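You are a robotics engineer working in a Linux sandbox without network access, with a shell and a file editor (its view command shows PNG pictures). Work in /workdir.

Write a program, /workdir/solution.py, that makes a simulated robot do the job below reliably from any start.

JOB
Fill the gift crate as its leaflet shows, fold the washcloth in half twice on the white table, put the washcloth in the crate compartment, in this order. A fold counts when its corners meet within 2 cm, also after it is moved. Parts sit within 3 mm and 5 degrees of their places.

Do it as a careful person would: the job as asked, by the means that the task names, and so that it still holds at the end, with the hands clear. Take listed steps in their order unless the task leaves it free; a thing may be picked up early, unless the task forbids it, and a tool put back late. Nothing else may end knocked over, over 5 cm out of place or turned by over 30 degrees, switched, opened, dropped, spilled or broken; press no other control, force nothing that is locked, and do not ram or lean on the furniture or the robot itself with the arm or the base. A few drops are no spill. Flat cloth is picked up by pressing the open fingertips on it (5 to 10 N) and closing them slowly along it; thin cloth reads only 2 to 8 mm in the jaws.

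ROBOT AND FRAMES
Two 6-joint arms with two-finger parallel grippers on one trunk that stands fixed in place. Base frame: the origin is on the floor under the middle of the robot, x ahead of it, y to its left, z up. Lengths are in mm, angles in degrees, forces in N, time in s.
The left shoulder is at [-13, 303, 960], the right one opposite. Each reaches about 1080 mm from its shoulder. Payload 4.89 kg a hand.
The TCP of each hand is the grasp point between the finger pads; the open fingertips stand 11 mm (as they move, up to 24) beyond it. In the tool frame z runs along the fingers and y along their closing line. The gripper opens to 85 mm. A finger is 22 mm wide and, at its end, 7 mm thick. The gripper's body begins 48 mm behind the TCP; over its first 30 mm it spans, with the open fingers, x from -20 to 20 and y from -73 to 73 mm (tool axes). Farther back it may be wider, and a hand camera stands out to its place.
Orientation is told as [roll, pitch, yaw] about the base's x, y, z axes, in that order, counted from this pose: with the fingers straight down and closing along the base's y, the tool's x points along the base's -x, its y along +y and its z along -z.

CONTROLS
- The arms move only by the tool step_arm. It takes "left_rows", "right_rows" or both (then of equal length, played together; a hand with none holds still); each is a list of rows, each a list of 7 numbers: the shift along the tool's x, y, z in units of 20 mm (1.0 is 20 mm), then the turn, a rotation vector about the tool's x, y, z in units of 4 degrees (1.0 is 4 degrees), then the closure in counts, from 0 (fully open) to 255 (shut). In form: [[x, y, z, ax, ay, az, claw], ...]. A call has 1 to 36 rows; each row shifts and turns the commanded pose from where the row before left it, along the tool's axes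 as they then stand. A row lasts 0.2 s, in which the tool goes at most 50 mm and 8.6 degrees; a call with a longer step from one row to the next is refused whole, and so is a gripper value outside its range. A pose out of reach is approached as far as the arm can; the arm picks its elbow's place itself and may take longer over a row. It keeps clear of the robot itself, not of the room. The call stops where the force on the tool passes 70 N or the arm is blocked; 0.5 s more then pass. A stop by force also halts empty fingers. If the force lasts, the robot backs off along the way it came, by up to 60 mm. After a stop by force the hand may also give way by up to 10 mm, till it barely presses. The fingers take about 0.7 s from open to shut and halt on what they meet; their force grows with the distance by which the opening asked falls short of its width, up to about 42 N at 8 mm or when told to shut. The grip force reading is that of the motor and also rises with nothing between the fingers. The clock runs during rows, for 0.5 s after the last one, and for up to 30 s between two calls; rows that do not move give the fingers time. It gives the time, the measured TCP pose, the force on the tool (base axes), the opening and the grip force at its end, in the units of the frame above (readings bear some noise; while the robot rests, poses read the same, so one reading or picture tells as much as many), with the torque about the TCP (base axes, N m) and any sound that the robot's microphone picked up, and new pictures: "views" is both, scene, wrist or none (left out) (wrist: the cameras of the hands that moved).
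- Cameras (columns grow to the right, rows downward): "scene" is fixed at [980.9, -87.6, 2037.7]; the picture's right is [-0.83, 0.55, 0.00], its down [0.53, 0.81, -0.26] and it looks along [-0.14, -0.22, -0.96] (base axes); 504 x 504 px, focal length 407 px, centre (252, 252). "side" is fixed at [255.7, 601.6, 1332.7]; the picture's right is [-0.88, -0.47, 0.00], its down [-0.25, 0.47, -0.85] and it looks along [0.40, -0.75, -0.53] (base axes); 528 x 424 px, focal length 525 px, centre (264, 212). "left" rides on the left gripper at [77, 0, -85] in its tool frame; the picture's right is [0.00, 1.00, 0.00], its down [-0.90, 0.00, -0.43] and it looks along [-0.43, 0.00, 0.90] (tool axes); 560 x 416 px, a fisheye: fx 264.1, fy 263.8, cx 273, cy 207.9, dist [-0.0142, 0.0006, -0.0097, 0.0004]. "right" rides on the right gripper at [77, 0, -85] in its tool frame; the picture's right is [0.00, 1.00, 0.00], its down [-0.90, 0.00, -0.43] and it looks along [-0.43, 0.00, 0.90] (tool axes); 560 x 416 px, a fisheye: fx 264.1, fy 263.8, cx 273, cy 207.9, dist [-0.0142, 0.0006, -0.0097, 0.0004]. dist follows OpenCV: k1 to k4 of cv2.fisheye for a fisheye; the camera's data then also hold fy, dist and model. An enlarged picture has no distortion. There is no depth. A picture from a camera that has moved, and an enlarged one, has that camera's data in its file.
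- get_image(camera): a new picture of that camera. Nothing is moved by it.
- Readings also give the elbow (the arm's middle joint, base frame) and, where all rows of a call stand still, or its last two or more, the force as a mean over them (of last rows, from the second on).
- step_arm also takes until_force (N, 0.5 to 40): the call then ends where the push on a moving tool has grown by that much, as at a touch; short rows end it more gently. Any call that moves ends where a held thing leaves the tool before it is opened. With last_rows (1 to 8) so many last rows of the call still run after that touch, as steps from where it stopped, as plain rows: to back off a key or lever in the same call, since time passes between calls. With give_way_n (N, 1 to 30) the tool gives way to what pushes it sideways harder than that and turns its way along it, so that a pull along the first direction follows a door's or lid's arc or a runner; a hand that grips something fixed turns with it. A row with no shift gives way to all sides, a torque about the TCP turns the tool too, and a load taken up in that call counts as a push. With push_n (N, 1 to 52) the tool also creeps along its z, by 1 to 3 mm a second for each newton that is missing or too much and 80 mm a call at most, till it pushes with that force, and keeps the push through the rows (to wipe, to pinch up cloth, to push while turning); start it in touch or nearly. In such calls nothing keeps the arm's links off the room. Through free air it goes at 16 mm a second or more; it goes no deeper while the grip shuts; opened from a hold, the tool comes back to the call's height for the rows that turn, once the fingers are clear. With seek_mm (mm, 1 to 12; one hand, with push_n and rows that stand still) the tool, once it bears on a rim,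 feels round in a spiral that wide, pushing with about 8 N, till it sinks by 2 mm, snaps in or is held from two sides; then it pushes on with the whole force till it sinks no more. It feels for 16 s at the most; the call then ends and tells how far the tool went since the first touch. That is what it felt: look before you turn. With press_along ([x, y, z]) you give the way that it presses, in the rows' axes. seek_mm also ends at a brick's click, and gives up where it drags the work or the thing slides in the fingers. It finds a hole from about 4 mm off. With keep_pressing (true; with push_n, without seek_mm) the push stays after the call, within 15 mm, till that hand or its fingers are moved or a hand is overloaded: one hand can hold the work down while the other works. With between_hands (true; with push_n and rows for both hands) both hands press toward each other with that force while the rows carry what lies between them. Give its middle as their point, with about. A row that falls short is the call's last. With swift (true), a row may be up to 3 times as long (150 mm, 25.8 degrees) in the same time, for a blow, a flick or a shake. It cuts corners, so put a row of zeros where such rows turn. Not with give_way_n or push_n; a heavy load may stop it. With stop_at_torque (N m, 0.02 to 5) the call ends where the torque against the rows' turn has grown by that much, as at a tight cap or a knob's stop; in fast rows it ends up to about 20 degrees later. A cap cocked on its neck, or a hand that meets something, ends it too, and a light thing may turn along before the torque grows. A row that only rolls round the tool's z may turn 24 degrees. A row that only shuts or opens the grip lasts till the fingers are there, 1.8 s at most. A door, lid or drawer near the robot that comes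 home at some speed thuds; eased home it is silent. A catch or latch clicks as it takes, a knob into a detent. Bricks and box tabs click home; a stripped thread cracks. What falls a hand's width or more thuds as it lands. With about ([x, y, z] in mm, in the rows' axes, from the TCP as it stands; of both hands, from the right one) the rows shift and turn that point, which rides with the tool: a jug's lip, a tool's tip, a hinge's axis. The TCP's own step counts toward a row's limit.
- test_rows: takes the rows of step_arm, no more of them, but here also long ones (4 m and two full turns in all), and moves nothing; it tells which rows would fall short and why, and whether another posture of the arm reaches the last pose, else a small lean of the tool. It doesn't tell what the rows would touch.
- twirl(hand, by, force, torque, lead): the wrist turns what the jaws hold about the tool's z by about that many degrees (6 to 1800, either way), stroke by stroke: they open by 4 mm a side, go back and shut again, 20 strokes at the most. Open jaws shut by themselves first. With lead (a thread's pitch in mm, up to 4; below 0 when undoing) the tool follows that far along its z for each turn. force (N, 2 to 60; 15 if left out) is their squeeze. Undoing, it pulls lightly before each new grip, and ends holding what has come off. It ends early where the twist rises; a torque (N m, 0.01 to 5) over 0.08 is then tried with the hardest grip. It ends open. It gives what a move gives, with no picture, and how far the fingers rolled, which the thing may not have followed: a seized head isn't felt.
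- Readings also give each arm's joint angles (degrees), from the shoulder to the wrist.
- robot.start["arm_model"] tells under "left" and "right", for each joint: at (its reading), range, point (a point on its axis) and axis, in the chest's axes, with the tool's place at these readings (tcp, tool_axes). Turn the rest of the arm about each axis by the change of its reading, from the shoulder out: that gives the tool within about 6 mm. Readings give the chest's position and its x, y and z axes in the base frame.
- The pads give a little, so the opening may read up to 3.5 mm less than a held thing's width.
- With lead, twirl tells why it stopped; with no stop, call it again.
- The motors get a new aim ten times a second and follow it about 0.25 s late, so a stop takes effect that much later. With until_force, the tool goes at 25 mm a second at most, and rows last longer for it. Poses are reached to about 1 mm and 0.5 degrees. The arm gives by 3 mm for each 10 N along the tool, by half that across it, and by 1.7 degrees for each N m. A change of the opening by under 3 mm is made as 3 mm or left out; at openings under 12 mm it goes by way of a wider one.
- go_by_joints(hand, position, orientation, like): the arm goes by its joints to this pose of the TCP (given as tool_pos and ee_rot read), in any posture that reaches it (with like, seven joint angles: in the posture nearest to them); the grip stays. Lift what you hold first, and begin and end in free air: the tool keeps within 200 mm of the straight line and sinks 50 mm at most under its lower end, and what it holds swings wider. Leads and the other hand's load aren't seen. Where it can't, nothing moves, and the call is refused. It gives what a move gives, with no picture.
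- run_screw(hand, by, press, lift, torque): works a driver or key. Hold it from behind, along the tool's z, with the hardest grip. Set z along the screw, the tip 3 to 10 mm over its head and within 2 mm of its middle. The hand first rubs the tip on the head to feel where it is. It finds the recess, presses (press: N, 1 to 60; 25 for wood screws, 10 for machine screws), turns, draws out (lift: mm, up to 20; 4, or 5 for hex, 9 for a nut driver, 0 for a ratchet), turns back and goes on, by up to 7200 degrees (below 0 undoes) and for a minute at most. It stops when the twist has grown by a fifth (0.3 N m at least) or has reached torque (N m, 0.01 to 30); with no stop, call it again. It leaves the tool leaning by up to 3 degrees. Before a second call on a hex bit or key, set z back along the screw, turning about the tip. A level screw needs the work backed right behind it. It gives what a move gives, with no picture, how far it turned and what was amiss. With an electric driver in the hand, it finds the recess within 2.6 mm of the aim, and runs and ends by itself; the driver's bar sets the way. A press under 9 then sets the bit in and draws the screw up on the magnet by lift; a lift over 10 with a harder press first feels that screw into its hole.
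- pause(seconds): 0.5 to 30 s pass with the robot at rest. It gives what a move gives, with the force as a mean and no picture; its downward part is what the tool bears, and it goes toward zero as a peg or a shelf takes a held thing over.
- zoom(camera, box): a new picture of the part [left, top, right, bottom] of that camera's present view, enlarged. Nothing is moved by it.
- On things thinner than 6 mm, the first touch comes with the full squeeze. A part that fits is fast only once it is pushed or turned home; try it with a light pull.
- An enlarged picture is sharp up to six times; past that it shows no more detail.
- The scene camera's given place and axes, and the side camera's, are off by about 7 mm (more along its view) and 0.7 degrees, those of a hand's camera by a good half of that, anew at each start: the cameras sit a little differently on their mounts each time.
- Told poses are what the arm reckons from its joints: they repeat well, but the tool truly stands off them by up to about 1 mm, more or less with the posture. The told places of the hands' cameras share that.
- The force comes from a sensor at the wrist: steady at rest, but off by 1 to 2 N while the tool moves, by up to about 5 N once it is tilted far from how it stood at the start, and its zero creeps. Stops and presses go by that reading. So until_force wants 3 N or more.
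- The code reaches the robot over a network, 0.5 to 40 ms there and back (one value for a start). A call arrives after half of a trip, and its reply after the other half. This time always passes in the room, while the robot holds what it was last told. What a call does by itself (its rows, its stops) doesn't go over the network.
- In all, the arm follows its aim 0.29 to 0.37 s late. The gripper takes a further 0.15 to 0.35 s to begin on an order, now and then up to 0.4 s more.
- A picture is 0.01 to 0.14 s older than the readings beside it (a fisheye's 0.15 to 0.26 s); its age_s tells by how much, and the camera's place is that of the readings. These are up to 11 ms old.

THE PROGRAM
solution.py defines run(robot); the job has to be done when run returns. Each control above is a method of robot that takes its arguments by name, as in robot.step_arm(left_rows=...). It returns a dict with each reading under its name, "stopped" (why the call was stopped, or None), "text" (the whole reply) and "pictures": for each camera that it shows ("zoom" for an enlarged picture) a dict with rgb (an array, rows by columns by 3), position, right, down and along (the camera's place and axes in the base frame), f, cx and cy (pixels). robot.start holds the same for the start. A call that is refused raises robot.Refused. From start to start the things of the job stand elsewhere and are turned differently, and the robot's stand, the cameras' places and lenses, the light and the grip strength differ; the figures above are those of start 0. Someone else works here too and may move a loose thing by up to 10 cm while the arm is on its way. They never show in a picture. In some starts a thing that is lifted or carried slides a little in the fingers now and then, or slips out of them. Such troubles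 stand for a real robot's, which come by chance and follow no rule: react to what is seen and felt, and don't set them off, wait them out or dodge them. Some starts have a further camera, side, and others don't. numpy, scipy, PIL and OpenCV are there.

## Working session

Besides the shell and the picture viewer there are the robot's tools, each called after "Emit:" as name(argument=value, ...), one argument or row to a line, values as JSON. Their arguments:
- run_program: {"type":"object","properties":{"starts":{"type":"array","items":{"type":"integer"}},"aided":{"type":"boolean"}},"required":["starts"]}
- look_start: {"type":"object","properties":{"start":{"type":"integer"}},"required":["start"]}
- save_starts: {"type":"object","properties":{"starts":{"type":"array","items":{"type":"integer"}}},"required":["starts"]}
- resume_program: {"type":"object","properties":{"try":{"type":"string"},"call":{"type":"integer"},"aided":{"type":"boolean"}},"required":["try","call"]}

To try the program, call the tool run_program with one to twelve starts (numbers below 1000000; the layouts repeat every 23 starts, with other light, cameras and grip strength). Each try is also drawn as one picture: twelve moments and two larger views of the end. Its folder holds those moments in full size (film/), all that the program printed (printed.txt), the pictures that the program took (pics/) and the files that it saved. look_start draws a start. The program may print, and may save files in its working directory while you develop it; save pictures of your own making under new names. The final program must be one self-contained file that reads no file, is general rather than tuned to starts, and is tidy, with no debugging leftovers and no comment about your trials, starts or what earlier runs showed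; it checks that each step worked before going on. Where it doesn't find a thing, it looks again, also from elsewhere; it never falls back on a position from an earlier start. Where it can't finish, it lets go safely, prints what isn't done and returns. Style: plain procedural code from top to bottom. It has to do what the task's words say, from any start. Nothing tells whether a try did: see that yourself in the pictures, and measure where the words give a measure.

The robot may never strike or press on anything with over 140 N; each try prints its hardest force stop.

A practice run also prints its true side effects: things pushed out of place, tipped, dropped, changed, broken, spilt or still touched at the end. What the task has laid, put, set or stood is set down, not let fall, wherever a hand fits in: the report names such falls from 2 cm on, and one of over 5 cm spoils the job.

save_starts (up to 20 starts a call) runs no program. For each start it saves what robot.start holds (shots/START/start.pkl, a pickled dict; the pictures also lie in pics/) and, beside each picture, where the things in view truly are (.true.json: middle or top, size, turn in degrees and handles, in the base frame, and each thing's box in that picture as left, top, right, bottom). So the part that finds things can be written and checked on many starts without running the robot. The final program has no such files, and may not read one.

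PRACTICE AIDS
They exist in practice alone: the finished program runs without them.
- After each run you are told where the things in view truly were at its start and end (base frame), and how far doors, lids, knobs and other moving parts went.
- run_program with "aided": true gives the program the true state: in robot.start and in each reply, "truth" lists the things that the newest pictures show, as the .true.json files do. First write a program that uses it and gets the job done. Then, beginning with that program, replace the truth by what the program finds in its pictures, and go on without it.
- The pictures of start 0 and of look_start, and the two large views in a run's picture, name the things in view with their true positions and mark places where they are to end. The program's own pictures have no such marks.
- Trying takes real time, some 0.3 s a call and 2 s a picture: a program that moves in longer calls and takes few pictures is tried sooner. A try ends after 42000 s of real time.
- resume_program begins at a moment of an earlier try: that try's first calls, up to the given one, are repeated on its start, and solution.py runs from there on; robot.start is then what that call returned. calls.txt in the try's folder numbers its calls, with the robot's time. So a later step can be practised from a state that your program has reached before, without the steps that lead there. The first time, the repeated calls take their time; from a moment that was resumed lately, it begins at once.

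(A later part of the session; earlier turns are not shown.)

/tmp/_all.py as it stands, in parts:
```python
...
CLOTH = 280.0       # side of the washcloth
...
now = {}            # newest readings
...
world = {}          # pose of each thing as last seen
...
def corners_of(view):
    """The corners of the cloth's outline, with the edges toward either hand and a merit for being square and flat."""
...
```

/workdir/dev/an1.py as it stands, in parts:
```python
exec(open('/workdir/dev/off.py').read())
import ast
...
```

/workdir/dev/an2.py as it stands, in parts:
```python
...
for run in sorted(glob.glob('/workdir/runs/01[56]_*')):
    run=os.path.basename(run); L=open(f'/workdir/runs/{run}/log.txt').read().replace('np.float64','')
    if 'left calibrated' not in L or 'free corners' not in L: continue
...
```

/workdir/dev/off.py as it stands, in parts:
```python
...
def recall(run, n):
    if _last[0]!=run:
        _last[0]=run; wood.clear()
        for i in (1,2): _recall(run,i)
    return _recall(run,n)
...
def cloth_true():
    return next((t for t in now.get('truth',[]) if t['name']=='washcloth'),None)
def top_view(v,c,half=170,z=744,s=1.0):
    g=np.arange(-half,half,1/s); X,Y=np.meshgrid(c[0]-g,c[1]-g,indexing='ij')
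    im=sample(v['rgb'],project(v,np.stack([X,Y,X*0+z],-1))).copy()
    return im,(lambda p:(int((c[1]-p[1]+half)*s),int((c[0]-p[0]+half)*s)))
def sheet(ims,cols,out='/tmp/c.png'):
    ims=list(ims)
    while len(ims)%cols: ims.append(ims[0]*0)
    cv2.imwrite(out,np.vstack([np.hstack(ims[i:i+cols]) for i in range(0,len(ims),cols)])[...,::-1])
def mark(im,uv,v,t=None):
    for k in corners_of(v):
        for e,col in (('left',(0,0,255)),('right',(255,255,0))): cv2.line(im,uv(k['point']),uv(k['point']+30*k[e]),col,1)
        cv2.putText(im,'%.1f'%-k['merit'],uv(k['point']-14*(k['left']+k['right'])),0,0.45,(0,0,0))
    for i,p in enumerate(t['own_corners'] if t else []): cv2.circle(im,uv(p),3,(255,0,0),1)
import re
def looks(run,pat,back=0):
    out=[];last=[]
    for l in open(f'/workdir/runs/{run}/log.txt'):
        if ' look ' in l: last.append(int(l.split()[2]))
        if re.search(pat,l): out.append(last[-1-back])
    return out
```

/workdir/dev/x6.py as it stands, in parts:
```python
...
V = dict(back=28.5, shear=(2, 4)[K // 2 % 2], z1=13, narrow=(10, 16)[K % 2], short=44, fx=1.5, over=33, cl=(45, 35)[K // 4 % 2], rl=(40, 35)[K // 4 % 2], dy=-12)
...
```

```bash
cd /workdir/runs; for k in $(seq 92 103); do echo "== $k $(head -1 019_start$k/log.txt | cut -c7-105)"; grep -E "CLOTH (SHAPE|END|clamped)|STIR|FAILED|FORCED [a-z]" 019_start$k/log.txt | sed 's/np.float64//g' | awk '{ if ($2=="CLOTH") {printf "%s:%s/%s ", substr($3,1,1), $(NF-6), $(NF-4)} else printf "%s ", $2}'; echo; done
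```

```text
== 92 {'back': 28.5, 'shear': 2, 'z1': 13, 'narrow': 10, 'short': 44, 'fx': 1.5, 'over': 33, 'cl': 45, 'r
S:234/234 S:276/276 S:15/24 c:17/34 E:17/21 
== 93 {'back': 28.5, 'shear': 2, 'z1': 13, 'narrow': 16, 'short': 44, 'fx': 1.5, 'over': 33, 'cl': 45, 'r
S:251/251 S:276/276 S:10/24 c:16/34 E:15/23 
== 94 {'back': 28.5, 'shear': 4, 'z1': 13, 'narrow': 10, 'short': 44, 'fx': 1.5, 'over': 33, 'cl': 45, 'r
S:238/238 FORCED S:361/366 STIR S:293/293 S:231/235 S:231/235 STIR S:315/315 S:278/278 S:111/111 S:217/217 S:312/312 S:50/50 c:51/53 E:54/54 
== 95 {'back': 28.5, 'shear': 4, 'z1': 13, 'narrow': 16, 'short': 44, 'fx': 1.5, 'over': 33, 'cl': 45, 'r
S:260/260 S:276/276 S:12/23 c:14/36 E:31/33 
== 96 {'back': 28.5, 'shear': 2, 'z1': 13, 'narrow': 10, 'short': 44, 'fx': 1.5, 'over': 33, 'cl': 35, 'r
S:248/248 S:276/276 S:13/24 c:19/36 E:16/25 
== 97 {'back': 28.5, 'shear': 2, 'z1': 13, 'narrow': 16, 'short': 44, 'fx': 1.5, 'over': 33, 'cl': 35, 'r
S:247/247 S:276/276 S:14/24 c:19/34 E:19/23 
== 98 {'back': 28.5, 'shear': 4, 'z1': 13, 'narrow': 10, 'short': 44, 'fx': 1.5, 'over': 33, 'cl': 35, 'r
S:237/237 S:278/278 S:12/23 c:17/33 E:16/23 
== 99 {'back': 28.5, 'shear': 4, 'z1': 13, 'narrow': 16, 'short': 44, 'fx': 1.5, 'over': 33, 'cl': 35, 'r
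S:254/254 S:275/275 S:14/24 c:18/40 E:17/22 
== 100 {'back': 28.5, 'shear': 2, 'z1': 13, 'narrow': 10, 'short': 44, 'fx': 1.5, 'over': 33, 'cl': 45, 'r
S:257/257 FORCED S:322/334 S:322/334 STIR S:225/225 S:233/233 S:368/368 STIR S:188/188 S:328/328 S:277/277 S:21/43 c:24/46 E:45/45 S:45/45 STIR S:149/150 S:271/271 S:332/332 STIR S:322/322 S:350/350 S:374/374 STIR S:240/240 S:240/240 S:240/240 STIR S:286/286 S:286/286 S:286/286 STIR S:211/211 FAILED 
== 101 {'back': 28.5, 'shear': 2, 'z1': 13, 'narrow': 16, 'short': 44, 'fx': 1.5, 'over': 33, 'cl': 45, 'r
S:237/237 S:276/276 S:11/21 c:15/36 E:17/22 
== 102 {'back': 28.5, 'shear': 4, 'z1': 13, 'narrow': 10, 'short': 44, 'fx': 1.5, 'over': 33, 'cl': 45, 'r
S:242/242 S:279/279 S:13/25 c:18/35 E:17/23 
== 103 {'back': 28.5, 'shear': 4, 'z1': 13, 'narrow': 16, 'short': 44, 'fx': 1.5, 'over': 33, 'cl': 45, 'r
S:244/244 S:276/276 S:21/40 c:20/51 E:37/37 
```

```bash
cd /workdir/runs; for k in 92 95 103; do echo "== $k"; sed 's/np.float64//g' 019_start$k/log.txt | grep -E "CLOTH|pinched|corner |free corners|seen|span|overhang|width|extent|oblong" | tail -24 | cut -c1-150; done
```

```text
== 92
293.3 corner right c2 [-0.1 -1.2  1. ] merit -1.6 moved 1
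306.6 pinched right [749.9 -29.9   3.1] tilt 0.0 yaw 66 6.9 
312.3 CLOTH pulled [309, 469, 3] [[-2, -138, 0], [-243, -101, 10], [-104, 108, 0]] max2d 266 3d 266 open 0.53 top 60.0
316.7 corner left c3 [-0.   3.6  1. ] merit -1.1 moved 4
326.0 pinched left [825.   93.3   2.8] tilt 0.0 yaw -143 4.3 
332.2 span 247 [-0.1, -0.1, -0.2] [0.8, 1.1, 0.1]
339.6 CLOTH top of arc [38, 263, 5] [[112, 2, 94], [112, 274, 94], [-4, 275, 0]] max2d 297 3d 311 open 0.57 top 115.0
339.6 free corners c0 [-1.9 -0.1 -1. ] c1 [-0.9  0.2 -1. ] length 275
357.9 oblong [138.2 289.8] 0.94
357.9 CLOTH SHAPE [36, 263, 4] [[8, -1, 6], [-1, 268, 5], [-2, 275, -1]] max2d 276 3d 276 open 0.51 top 21.0
369.2 pinched right [716.3  35.9   4.3] tilt 0.0 yaw -0 9.9 
373.6 CLOTH arc2 [36, 266, 4] [[7, -1, 6], [3, 108, 105], [5, 114, 90]] max2d 115 3d 151 open 0.28 top 119.0
373.6 seen [4.1 5.4 0. ] c1 [-0.8 -6.3 -4. ]
386.5 oblong [147.8 152.3] 0.90
386.5 CLOTH SHAPE [36, 264, 3] [[-1, -2, 6], [1, -10, 16], [0, 5, 23]] max2d 15 3d 24 open 0.28 top 32.0
386.5 overhang -35 [147.8 152.3]
386.5 CLOTH PUSHED [36, 264, 3] [[-1, -2, 6], [1, -10, 16], [0, 5, 23]] max2d 15 3d 24 open 0.28 top 32.0
397.8 overhang 24 [147.8 152.3]
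397.8 CLOTH PUSHED [-18, 265, -5] [[-2, -1, 6], [-2, -10, 24], [-4, 6, 31]] max2d 16 3d 32 open 0.28 top 31.0
418.2 CLOTH clamped [-22, 267, 12] [[0, -3, 7], [8, -11, 23], [11, 6, 32]] max2d 17 3d 34 open 0.26 top 44.0
418.2 width 9.9 [0.0, -1.4, 1.3]
439.1 CLOTH END [190, 16, 9] [[3, -6, 5], [6, -13, 16], [2, 4, 21]] max2d 17 3d 21 open 0.28 top 33.0
439.1 oblong [147.6 148.2] 0.91
439.1 extent -65.0 84.0 2.0 150.0
== 95
515.7 corner right c2 [-1.4 -0.7  1. ] merit -1.0 moved 1
524.4 pinched right [731.7 221.    4.1] tilt 15.0 yaw 22 5.1 
530.8 CLOTH pulled [306, 395, 3] [[-111, -97, 0], [-269, 80, 13], [-29, 173, 1]] max2d 282 3d 282 open 0.58 top 60.0
536.5 corner left c3 [0.7 0.7 0. ] merit -0.9 moved 2
544.6 pinched left [883.2 283.5   3.2] tilt 0.0 yaw -160 4.0 
551.2 span 247 [-0.4, -2.0, -1.4] [0.1, 1.6, 0.3]
558.6 CLOTH top of arc [49, 215, 5] [[99, 11, 98], [99, 289, 94], [-20, 276, 1]] max2d 305 3d 320 open 0.56 top 117.0
558.6 free corners c0 [-3.5 -1.2 -2. ] c1 [-2.5  0.1 -1. ] length 276
576.2 oblong [146.7 280. ] 0.93
576.2 CLOTH SHAPE [46, 216, 4] [[11, 4, 7], [-11, 265, 7], [-19, 275, 1]] max2d 276 3d 276 open 0.52 top 21.0
593.2 pinched left [711.  188.2   4.6] tilt 0.0 yaw 4 8.0 
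597.5 CLOTH arc2 [46, 219, 4] [[11, 4, 7], [-4, 82, 114], [-2, 115, 89]] max2d 115 3d 145 open 0.28 top 120.0
597.5 seen [4.1 6.5 0. ] c1 [ 0.3 -2.6 -4. ]
614.1 oblong [153.2 146.6] 0.92
614.1 CLOTH SHAPE [46, 219, 3] [[4, 3, 6], [6, -5, 14], [1, 6, 22]] max2d 12 3d 23 open 0.27 top 34.0
614.1 overhang -39 [153.2 146.6]
614.1 CLOTH PUSHED [46, 219, 3] [[4, 3, 6], [6, -5, 14], [1, 6, 22]] max2d 12 3d 23 open 0.27 top 34.0
626.1 overhang 25 [153.2 146.6]
626.1 CLOTH PUSHED [-14, 216, -1] [[3, 3, 10], [5, -4, 18], [0, 7, 26]] max2d 12 3d 27 open 0.28 top 33.0
645.3 CLOTH clamped [-24, 223, 8] [[4, -1, 7], [9, -9, 18], [12, 5, 34]] max2d 14 3d 36 open 0.26 top 43.0
645.3 width 9.1 [0.0, -0.9, 4.3]
665.6 CLOTH END [172, 15, 10] [[27, -10, 5], [26, -17, 12], [11, -2, 18]] max2d 31 3d 33 open 0.29 top 38.0
665.6 oblong [158. 145.] 0.89
665.6 extent -80.0 78.0 -3.0 143.0
== 103
350.8 corner right c2 [-1.4 -3.9  1. ] merit -2.4 moved 1
358.9 pinched right [756.8  26.3   4.1] tilt 0.0 yaw 71 13.3 
364.9 CLOTH pulled [319, 448, 3] [[1, -141, 0], [-247, -156, 10], [-167, 81, 1]] max2d 292 3d 292 open 0.58 top 45.0
369.4 corner left c3 [0.3 1.2 0. ] merit -0.9 moved 3
378.7 pinched left [780.4 142.5   2.5] tilt 0.0 yaw -121 4.4 
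384.9 span 233 [0.4, -3.0, 0.2] [-0.2, 3.5, -0.8]
392.1 CLOTH top of arc [34, 226, 6] [[113, 1, 97], [115, 266, 95], [1, 277, -2]] max2d 298 3d 314 open 0.55 top 116.0
392.1 free corners c0 [-0.5 -1.2  0. ] c1 [-1.7 -0.5 -2. ] length 276
409.2 oblong [142.4 281.2] 0.94
409.2 CLOTH SHAPE [27, 230, 4] [[17, -3, 8], [7, 253, 6], [8, 273, 0]] max2d 276 3d 276 open 0.52 top 26.0
420.0 pinched right [715.8  98.8   4.7] tilt 0.0 yaw -1 8.8 
424.2 CLOTH arc2 [26, 236, 4] [[16, -2, 9], [4, 84, 112], [20, 115, 94]] max2d 117 3d 150 open 0.28 top 120.0
424.2 seen [ 2.  10.4  0. ] c1 [ 0.9 -2.  -4. ]
436.2 oblong [150.  143.9] 0.93
436.2 CLOTH SHAPE [26, 236, 4] [[18, -4, 6], [1, 9, 26], [7, 12, 37]] max2d 21 3d 40 open 0.26 top 45.0
436.2 overhang -26 [150.  143.9]
436.2 CLOTH PUSHED [26, 236, 4] [[18, -4, 6], [1, 9, 26], [7, 12, 37]] max2d 21 3d 40 open 0.26 top 45.0
446.9 overhang 22 [150.  143.9]
446.9 CLOTH PUSHED [-19, 234, 0] [[17, -4, 10], [0, 8, 30], [6, 12, 41]] max2d 21 3d 43 open 0.25 top 45.0
465.9 CLOTH clamped [-24, 241, 9] [[14, -7, -1], [5, 5, 33], [16, 12, 46]] max2d 20 3d 51 open 0.25 top 55.0
465.9 width 9.2 [2.4, -2.0, 2.4]
486.0 CLOTH END [176, 20, 9] [[30, -21, 7], [13, -4, 14], [11, 0, 21]] max2d 37 3d 37 open 0.28 top 38.0
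486.0 oblong [155.6 143.8] 0.90
486.0 extent -78.0 83.0 1.0 145.0
```

```bash
cd /workdir/dev; cat > cl.py <<'E'
import re,sys,glob,ast,numpy as np
for f in sorted(glob.glob('/workdir/runs/%s*/log.txt'%sys.argv[1]),key=lambda f:int(re.findall(r'start(\d+)',f)[0])):
    L=open(f).read().replace('np.float64','').split('\n'); V=ast.literal_eval(re.search(r'\{.*?\}',L[0]).group(0))
    S=[(l.split()[2],ast.literal_eval(re.search(r'\[\[.*\]\]',l).group(0)),re.search(r'max2d (\d+) 3d (\d+)',l).groups()) for l in L if ' CLOTH ' in l and '[[' in l]
    sh=[s for s in S if s[0]=='SHAPE']; out=[]
    fm=lambda p:' '.join('%d,%d,%d'%tuple(q) for q in p)
    if len(sh)>=3:
        a=np.array(sh[1][1]); out+=['f1 %d,%d %d,%d len%d'%(*a[0,:2],*(a[1]-a[2])[:2],a[2,1]),'f2 '+fm(sh[2][1])]
    for s in S:
        if s[0] in sys.argv[2].split(','): out.append(s[0][:3]+' '+fm(s[1])+' =%s/%s'%s[2])
    print(re.findall(r'start(\d+)',f)[0],'/'.join(str(V.get(k)) for k in sys.argv[3].split(',')),'n%d'%len(sh),' | '.join(out))
E
python3 cl.py 019 END shear,narrow,rl; python3 cl.py 017 END back,shear,z1,rl; grep -c "held thing left" /workdir/runs/019*/log.txt | cut -d/ -f4- | tr '\n' ' '
```

```text
92 2/10/40 n3 f1 8,-1 1,-7 len275 | f2 -1,-2,6 1,-10,16 0,5,23 | END 3,-6,5 6,-13,16 2,4,21 =17/21
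93 2/16/40 n3 f1 5,1 3,-12 len276 | f2 1,-1,6 2,-3,17 2,7,23 | END 2,-3,6 6,-6,16 1,8,22 =15/23
94 4/10/40 n11 f1 129,-156 253,47 len-90 | f2 178,-10,6 286,65,9 118,29,10 | END 39,-37,-1 9,-8,19 30,-20,19 =54/54
95 4/16/40 n3 f1 11,4 8,-10 len275 | f2 4,3,6 6,-5,14 1,6,22 | END 27,-10,5 26,-17,12 11,-2,18 =31/33
96 2/10/35 n3 f1 8,-1 3,-8 len275 | f2 -1,-1,6 0,-5,18 0,8,23 | END 2,-4,5 5,-7,18 2,9,23 =16/25
97 2/16/35 n3 f1 5,3 3,-10 len276 | f2 0,0,6 2,-4,17 0,10,22 | END 2,-4,5 7,-8,15 1,10,21 =19/23
98 4/10/35 n3 f1 5,-3 -1,-9 len275 | f2 1,-5,7 2,-9,17 3,3,23 | END 1,-7,7 6,-12,16 3,4,22 =16/23
99 4/16/35 n3 f1 5,2 3,-10 len275 | f2 -1,0,6 3,-8,14 4,6,23 | END -1,-3,6 5,-8,14 -1,8,21 =17/22
100 2/10/40 n24 f1 60,4 245,17 len-30 | f2 60,4,68 322,-13,88 77,-30,81 | END 7,-13,1 -12,8,9 -30,13,3 =45/45
101 2/16/40 n3 f1 3,5 0,-12 len276 | f2 -1,1,6 1,-7,13 1,4,21 | END 6,-5,5 6,-11,14 -1,5,21 =17/22
102 4/10/40 n3 f1 9,-3 -1,-9 len276 | f2 1,-4,6 1,-5,18 2,8,24 | END 5,-10,5 6,-12,16 3,5,22 =17/23
103 4/16/40 n3 f1 17,-3 -1,-20 len273 | f2 18,-4,6 1,9,26 7,12,37 | END 30,-21,7 13,-4,14 11,0,21 =37/37
46 26.5/6/15/40 n6 f1 220,-2 216,-3 len277 | f2 1,-3,6 5,271,4 9,276,0
47 26.5/6/19/40 n7 f1 -8,-133 107,-242 len-41 | f2 267,64,0 205,329,0 -67,269,-1
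48 24/6/15/40 n8 f1 123,-192 252,19 len-103 | f2 123,-192,37 346,-84,57 94,-103,43
49 24/8/19/40 n3 f1 4,-10 -10,-14 len274 | f2 0,-10,6 0,-13,18 9,1,22 | END 11,-14,6 6,-16,15 4,1,20 =18/23
50 26.5/8/15/40 n3 f1 7,-10 -2,-11 len276 | f2 0,-9,5 -1,-13,14 3,0,22 | END 3,-12,5 4,-16,14 3,0,21 =16/22
51 26.5/8/19/40 n3 f1 7,-11 -9,-14 len275 | f2 0,-12,5 4,-15,15 12,-4,23 | END 5,-14,5 7,-17,15 7,-2,22 =18/24
52 24/6/15/40 n4 f1 221,-6 216,-5 len275 | f2 2,-9,6 2,264,1 14,275,0 | END 12,-17,-1 16,-21,10 17,-11,18 =26/28
53 24/6/19/40 n6 f1 -13,-181 -32,-253 len54 | f2 -15,2,-1 -13,265,0 -1,276,-1
54 26.5/6/15/40 n8 f1 58,-44 245,39 len-74 | f2 58,-44,74 324,-35,92 79,-74,93
55 26.5/8/19/40 n3 f1 5,-9 -9,-11 len276 | f2 0,-10,6 2,-13,18 10,1,24 | END 2,-12,5 5,-14,16 6,3,22 =17/23
56 24/8/15/40 n3 f1 8,-11 -11,-14 len276 | f2 1,-11,5 4,-14,18 15,-4,24 | END 2,-13,5 5,-16,15 6,-3,21 =17/22
57 24/8/19/40 n3 f1 9,-11 -12,-19 len274 | f2 9,-10,14 6,2,30 18,12,30 | END 11,-16,4 5,-2,16 16,7,22 =24/30
019_start100/log.txt:1 019_start101/log.txt:0 019_start102/log.txt:1 019_start103/log.txt:0 019_start92/log.txt:0 019_start93/log.txt:4 019_start94/log.txt:0 019_start95/log.txt:0 019_start96/log.txt:0 019_start97/log.txt:2 019_start98/log.txt:0 019_start99/log.txt:2 
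```

```bash
cd /workdir/dev; cat > /tmp/a.py <<'E'
import re,glob,ast,numpy as np
for f in sorted(glob.glob('/workdir/runs/01[679]*/log.txt')):
    L=open(f).read().replace('np.float64','').split('\n'); w={}; m={}; st=None; o=[]
    for l in L:
        p=l.split()
        if len(p)<3: continue
        if p[1]=='corner': m[p[2]]=l.split('merit ')[1].split()[0]
        if p[1]=='pinched': w[p[2]]=re.search(r'yaw \S+ (\S+)',l).group(1)
        if p[1]=='span': st='R %s(%s) L %s(%s) s%s'%(w['right'],m['right'],w['left'],m['left'],p[2])
        if p[1:3]==['CLOTH','SHAPE'] and st and '[[' in l:
            a=np.array(ast.literal_eval(re.search(r'\[\[.*\]\]',l).group(0)))
            if np.linalg.norm(a[0])<40: o.append(st+' c1 %d,%d c2 %d,%d'%(*a[0,:2],*(a[1]-a[2])[:2]))
            st=None
        if p[1]=='width': o.append('clamp '+p[2])
    if o: print(f[14:17],f.split('start')[1][:-8],' | '.join(o))
E
python3 /tmp/a.py
```

```text
016 23 clamp 11.1 | clamp 9.7
016 25 clamp 11.9 | clamp 11.9
016 27 clamp 9.2 | clamp 10.5
016 28 clamp 9.1 | clamp 9.5
016 29 clamp 12.9 | clamp 11.8
016 30 clamp 10.4 | clamp 9.6
016 31 clamp 9.6 | clamp 12.0
016 32 clamp 10.8 | clamp 10.1
016 33 clamp 11.2 | clamp 19.1
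016 34 clamp 10.4 | clamp 9.7
017 46 R 4.8(-0.9) L 4.8(-1.0) s247 c1 1,-3 c2 -4,-5
017 47 R 3.2(-0.9) L 4.4(-0.9) s247 c1 15,-3 c2 -1,-9
017 49 R 4.5(-1.2) L 4.0(-0.9) s247 c1 4,-10 c2 -10,-14 | clamp 10.9
017 50 R 4.4(-1.1) L 4.0(-0.6) s247 c1 7,-10 c2 -2,-11 | clamp 9.2
017 51 R 4.3(-1.2) L 4.3(-0.7) s247 c1 7,-11 c2 -9,-14 | clamp 10.1
017 52 R 4.5(-1.2) L 4.5(-1.2) s247 c1 2,-9 c2 -12,-11 | clamp 9.5
017 53 R 4.4(-1.8) L 4.4(-0.8) s247 c1 -15,2 c2 -12,-11
017 55 R 5.3(-0.7) L 4.3(-1.1) s247 c1 5,-9 c2 -9,-11 | clamp 10.3
017 56 R 4.1(-1.3) L 4.1(-1.0) s247 c1 8,-11 c2 -11,-14 | clamp 9.3
017 57 R 12.4(-2.7) L 4.4(-0.8) s235 c1 9,-11 c2 -12,-19 | clamp 10.4
019 100 R 6.5(-3.4) L 4.4(-1.3) s247 c1 8,4 c2 12,-13 | clamp 9.9
019 101 R 7.1(-0.9) L 4.0(-1.1) s247 c1 3,5 c2 0,-12 | clamp 9.2
019 102 R 4.8(-1.3) L 4.8(-0.9) s247 c1 9,-3 c2 -1,-9 | clamp 10.4
019 103 R 13.3(-2.4) L 4.4(-0.9) s233 c1 17,-3 c2 -1,-20 | clamp 9.2
019 92 R 6.9(-1.6) L 4.3(-1.1) s247 c1 8,-1 c2 1,-7 | clamp 9.9
019 93 R 4.3(-1.2) L 4.7(-1.1) s247 c1 5,1 c2 3,-12 | clamp 10.8
019 94 R 4.6(-1.4) L 8.0(-2.8) s223 c1 2,16 c2 18,-16 | R 9.9(-1.2) L 4.6(-2.1) s247 c1 -1,-23 c2 139,104 | clamp 10.6
019 95 R 5.1(-1.0) L 4.0(-0.9) s247 c1 11,4 c2 8,-10 | clamp 9.1
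019 96 R 7.6(-1.1) L 7.9(-0.9) s247 c1 8,-1 c2 3,-8 | clamp 10.9
019 97 R 4.3(-1.2) L 6.7(-0.8) s247 c1 5,3 c2 3,-10 | clamp 10.7
019 98 R 4.4(-2.8) L 4.8(-1.0) s247 c1 5,-3 c2 -1,-9 | clamp 10.4
019 99 R 4.4(-1.4) L 4.4(-0.9) s247 c1 5,2 c2 3,-10 | clamp 10.4
```

```bash
cd /workdir/dev; cat > /tmp/a.py <<'E'
exec(open('/workdir/dev/off.py').read())
ims=[]
for run,cnt in (('019_start94',11),('019_start100',13)):
    for n in looks(run,'CLOTH SHAPE')[:cnt]:
        v=recall(run,n); c=np.array([world['crate'][0,3]-255+150,max(world['crate'][1,3]+365,-60),740])
        im,uv=top_view(v,c,260,744,0.5); 
        t=cloth_true()
        for i,p in enumerate(t['own_corners'] if t else []): cv2.circle(im,uv(p),3,(255,0,0),1)
        for k in corners_of(v): cv2.putText(im,'%.1f'%-k['merit'],uv(k['point']),0,0.4,(0,0,200))
        cv2.putText(im,'%s t%d'%(run[9:],now['clock']),(3,14),0,0.45,(255,0,0)); ims.append(im)
sheet(ims,6)
E
python3 /tmp/a.py; sed 's/np.float64//g' /workdir/runs/019_start94/log.txt | awk '/FORCED slip/{f=1} f' | grep -E "pinched|corner |free corners|span|STIR|oblong" | cut -c1-95 | head -42
```

```text
333.5 span 247 [0.0, -0.7, 0.2] [0.0, -0.2, -0.9]
350.8 oblong [332.9 167.6] 0.55
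350.8 STIR [755.2   9.5 761.3 -26.7   0.    0. ]
367.4 pinched right [755.9   9.5  10.5] tilt 0.10000137079126503 yaw -27 8.4 
379.1 oblong [272.  155.7] 0.66
386.8 corner right c2 [ 0.9 -0.8 -4. ] merit -2.0 moved 5
396.5 pinched right [876.8 136.2   8.1] tilt -30.0 yaw 188 4.6 
423.7 oblong [130.1 221.8] 0.71
432.0 oblong [142.2 221.9] 0.70
432.0 STIR [680.3  31.9 761.3 -10.2   0.    0. ]
449.2 pinched right [681.1  32.6  10.1] tilt 0.10000060923669493 yaw -10 8.7 
459.8 oblong [304.5 142.4] 0.65
466.1 corner right c1 [0.4 0.7 1. ] merit -1.4 moved 1
475.8 pinched right [835.7 -25.5   5.3] tilt 0.0 yaw 138 4.6 
484.2 corner left c0 [  5.6  -4.  -11. ] merit -2.8 moved 3
493.8 pinched left [664.7  77.6   4.2] tilt 0.0 yaw -53 8.0 
500.1 span 223 [0.1, -2.0, -0.1] [-0.4, 1.8, 0.2]
507.6 free corners c3 [-0.2 -0.9 -1. ] c2 [-0.4  2.   0. ] length 274
525.7 oblong [139.7 277.7] 0.89
542.1 pinched left [721.3 193.8   4.9] tilt 0.0 yaw 2 7.2 
561.7 oblong [174.8 135.1] 0.79
569.8 corner right c2 [135.6   7.1   1. ] merit -1.2 moved 6
578.5 pinched right [784.  -22.    4.8] tilt 0.0 yaw 183 9.9 
590.4 corner left c0 [-0.8  1.9  1. ] merit -2.1 moved 2
604.0 pinched left [691.7  13.7  11.4] tilt 0.0 yaw -83 4.6 
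611.5 span 247 [0.6, -2.4, 0.1] [-0.5, 1.3, 0.1]
635.0 oblong [192.9 226.7] 0.71
638.1 corner right c0 [0.  1.1 0. ] merit -1.8 moved 1
648.5 pinched right [761.9 100.3   6.6] tilt 0.0 yaw 23 4.6 
659.2 corner left c3 [-1.5 -0.3  1. ] merit -0.7 moved 3
673.9 pinched left [731.4 145.1   2.9] tilt 0.0 yaw -104 7.6 
681.0 span 200 [1.0, -5.8, 0.6] [0.2, 5.4, 0.1]
688.5 free corners c2 [ 0.3 -0.9  0. ] c1 [-3.1  2.   0. ] length 271
708.9 oblong [153.6 306.3] 0.83
723.9 pinched left [706.3 188.4   4.1] tilt 0.0 yaw -4 8.4 
746.2 oblong [160.4 161.2] 0.84
810.1 oblong [157.  152.6] 0.86
```

View /tmp/c.png

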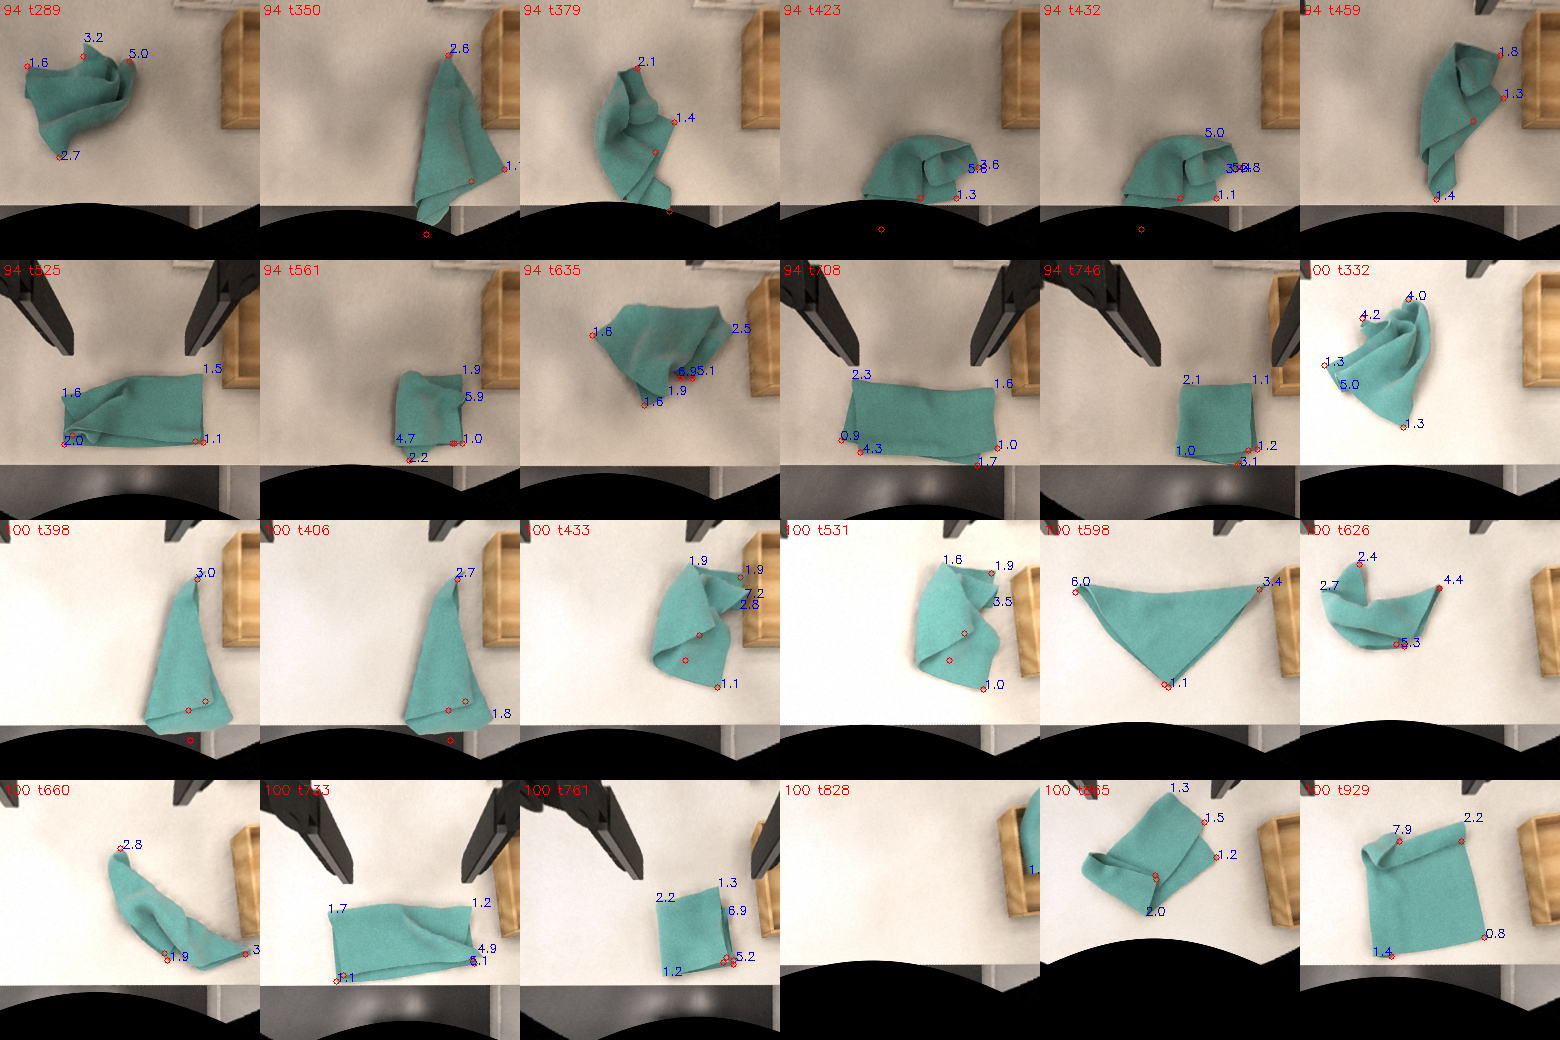

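```bash
cd /workdir/dev; cat > /tmp/a.py <<'E'
import re,glob,ast,numpy as np
A={1:[],2:[],3:[]}
for f in sorted(glob.glob('/workdir/runs/01[79]*/log.txt')):
    L=open(f).read().replace('np.float64','').split('\n')
    for i,l in enumerate(L):
        if ' oblong ' in l:
            s=list(map(float,re.findall(r'[\d.]+',l)[1:4]))
            end='END' in L[i-1]; c=L[i-1] if end else L[i+1]
            m=re.search(r'max2d (\d+)',c)
            if not m or s[2]<0.8 or s[0]>175: continue
            A[3 if end else 1 if s[1]>250 else 2].append('%.0fx%.0f %.2f'%tuple(s)+(' =%s'%m.group(1) if s[1]<250 else ''))
for k in A: print(k,'; '.join(A[k]))
E
python3 /tmp/a.py; sed 's/np.float64//g' /workdir/runs/019_start100/log.txt | awk '$1>929' | grep -E "pinched|corner |free corners|span|STIR|oblong" | cut -c1-90 | head -16
```

```text
1 141x291 0.93; 141x284 0.95; 142x294 0.91; 139x298 0.91; 144x295 0.90; 144x295 0.92; 144x293 0.91; 144x294 0.91; 144x294 0.90; 143x290 0.91; 148x285 0.87; 140x283 0.94; 139x293 0.93; 142x281 0.94; 138x290 0.94; 139x285 0.94; 140x278 0.89; 154x306 0.83; 147x280 0.93; 139x286 0.94; 139x284 0.95; 138x289 0.94; 140x282 0.95
2 146x150 0.91 =16; 147x150 0.91 =16; 147x150 0.91 =16; 151x149 0.91 =14; 151x149 0.92 =13; 151x148 0.92 =14; 144x152 0.91 =17; 144x154 0.91 =14; 147x155 0.89 =16; 151x151 0.90 =18; 157x148 0.89 =20; 155x148 0.91 =19; 153x149 0.91 =19; 144x154 0.90 =16; 146x154 0.91 =16; 148x147 0.89 =24; 157x147 0.88 =21; 164x249 0.81 =149; 147x150 0.93 =11; 147x148 0.92 =13; 150x144 0.93 =21; 148x152 0.90 =15; 147x147 0.93 =10; 160x161 0.84 =50; 153x147 0.92 =12; 145x149 0.92 =13; 146x150 0.92 =14; 145x152 0.92 =12; 150x149 0.91 =14
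3 150x148 0.88 =18; 146x149 0.91 =16; 149x150 0.88 =18; 158x143 0.87 =26; 145x148 0.91 =17; 146x149 0.91 =17; 147x144 0.91 =24; 159x166 0.86 =45; 149x146 0.93 =17; 147x146 0.91 =17; 156x144 0.90 =37; 148x148 0.91 =17; 147x144 0.93 =15; 157x153 0.86 =54; 158x145 0.89 =31; 145x144 0.92 =16; 151x147 0.90 =19; 146x147 0.91 =16; 146x145 0.93 =17
929.2 oblong [239.1 225.5] 0.89
934.3 corner right c2 [-0.2 -1.2  1. ] merit -1.0 moved 2
948.3 pinched right [ 688.  -121.     2.5] tilt 0.0 yaw 104 7.5 
957.7 corner left c1 [-5.3 35.3  1. ] merit -1.4 moved 1
971.3 pinched left [629.1   6.9   6. ] tilt 0.0 yaw -84 6.5 
976.9 span 239 [-0.9, 1.3, -0.7] [-0.6, 0.2, 0.9]
992.6 oblong [278.2 260.1] 0.82
992.6 STIR [772.4 158.9 763.8 -23.    0.   20. ]
1009.8 pinched right [779.5 156.    6. ] tilt 19.8 yaw -23 4.8 
1019.1 oblong [245.9 287.8] 0.75
1025.7 corner right c2 [-0.9 -0.3  1. ] merit -0.9 moved 1
1033.7 pinched right [798.2 -40.9   2.2] tilt 0.0 yaw 155 4.8 
1038.8 corner left c0 [ 1.7  0.7 -4. ] merit -1.2 moved 2
1047.0 pinched left [813.7 236.5   5. ] tilt 0.0 yaw -148 7.1 
1053.1 span 247 [-1.0, 1.1, -0.1] [-0.4, 0.5, 0.2]
1076.0 oblong [272.  256.8] 0.51
```

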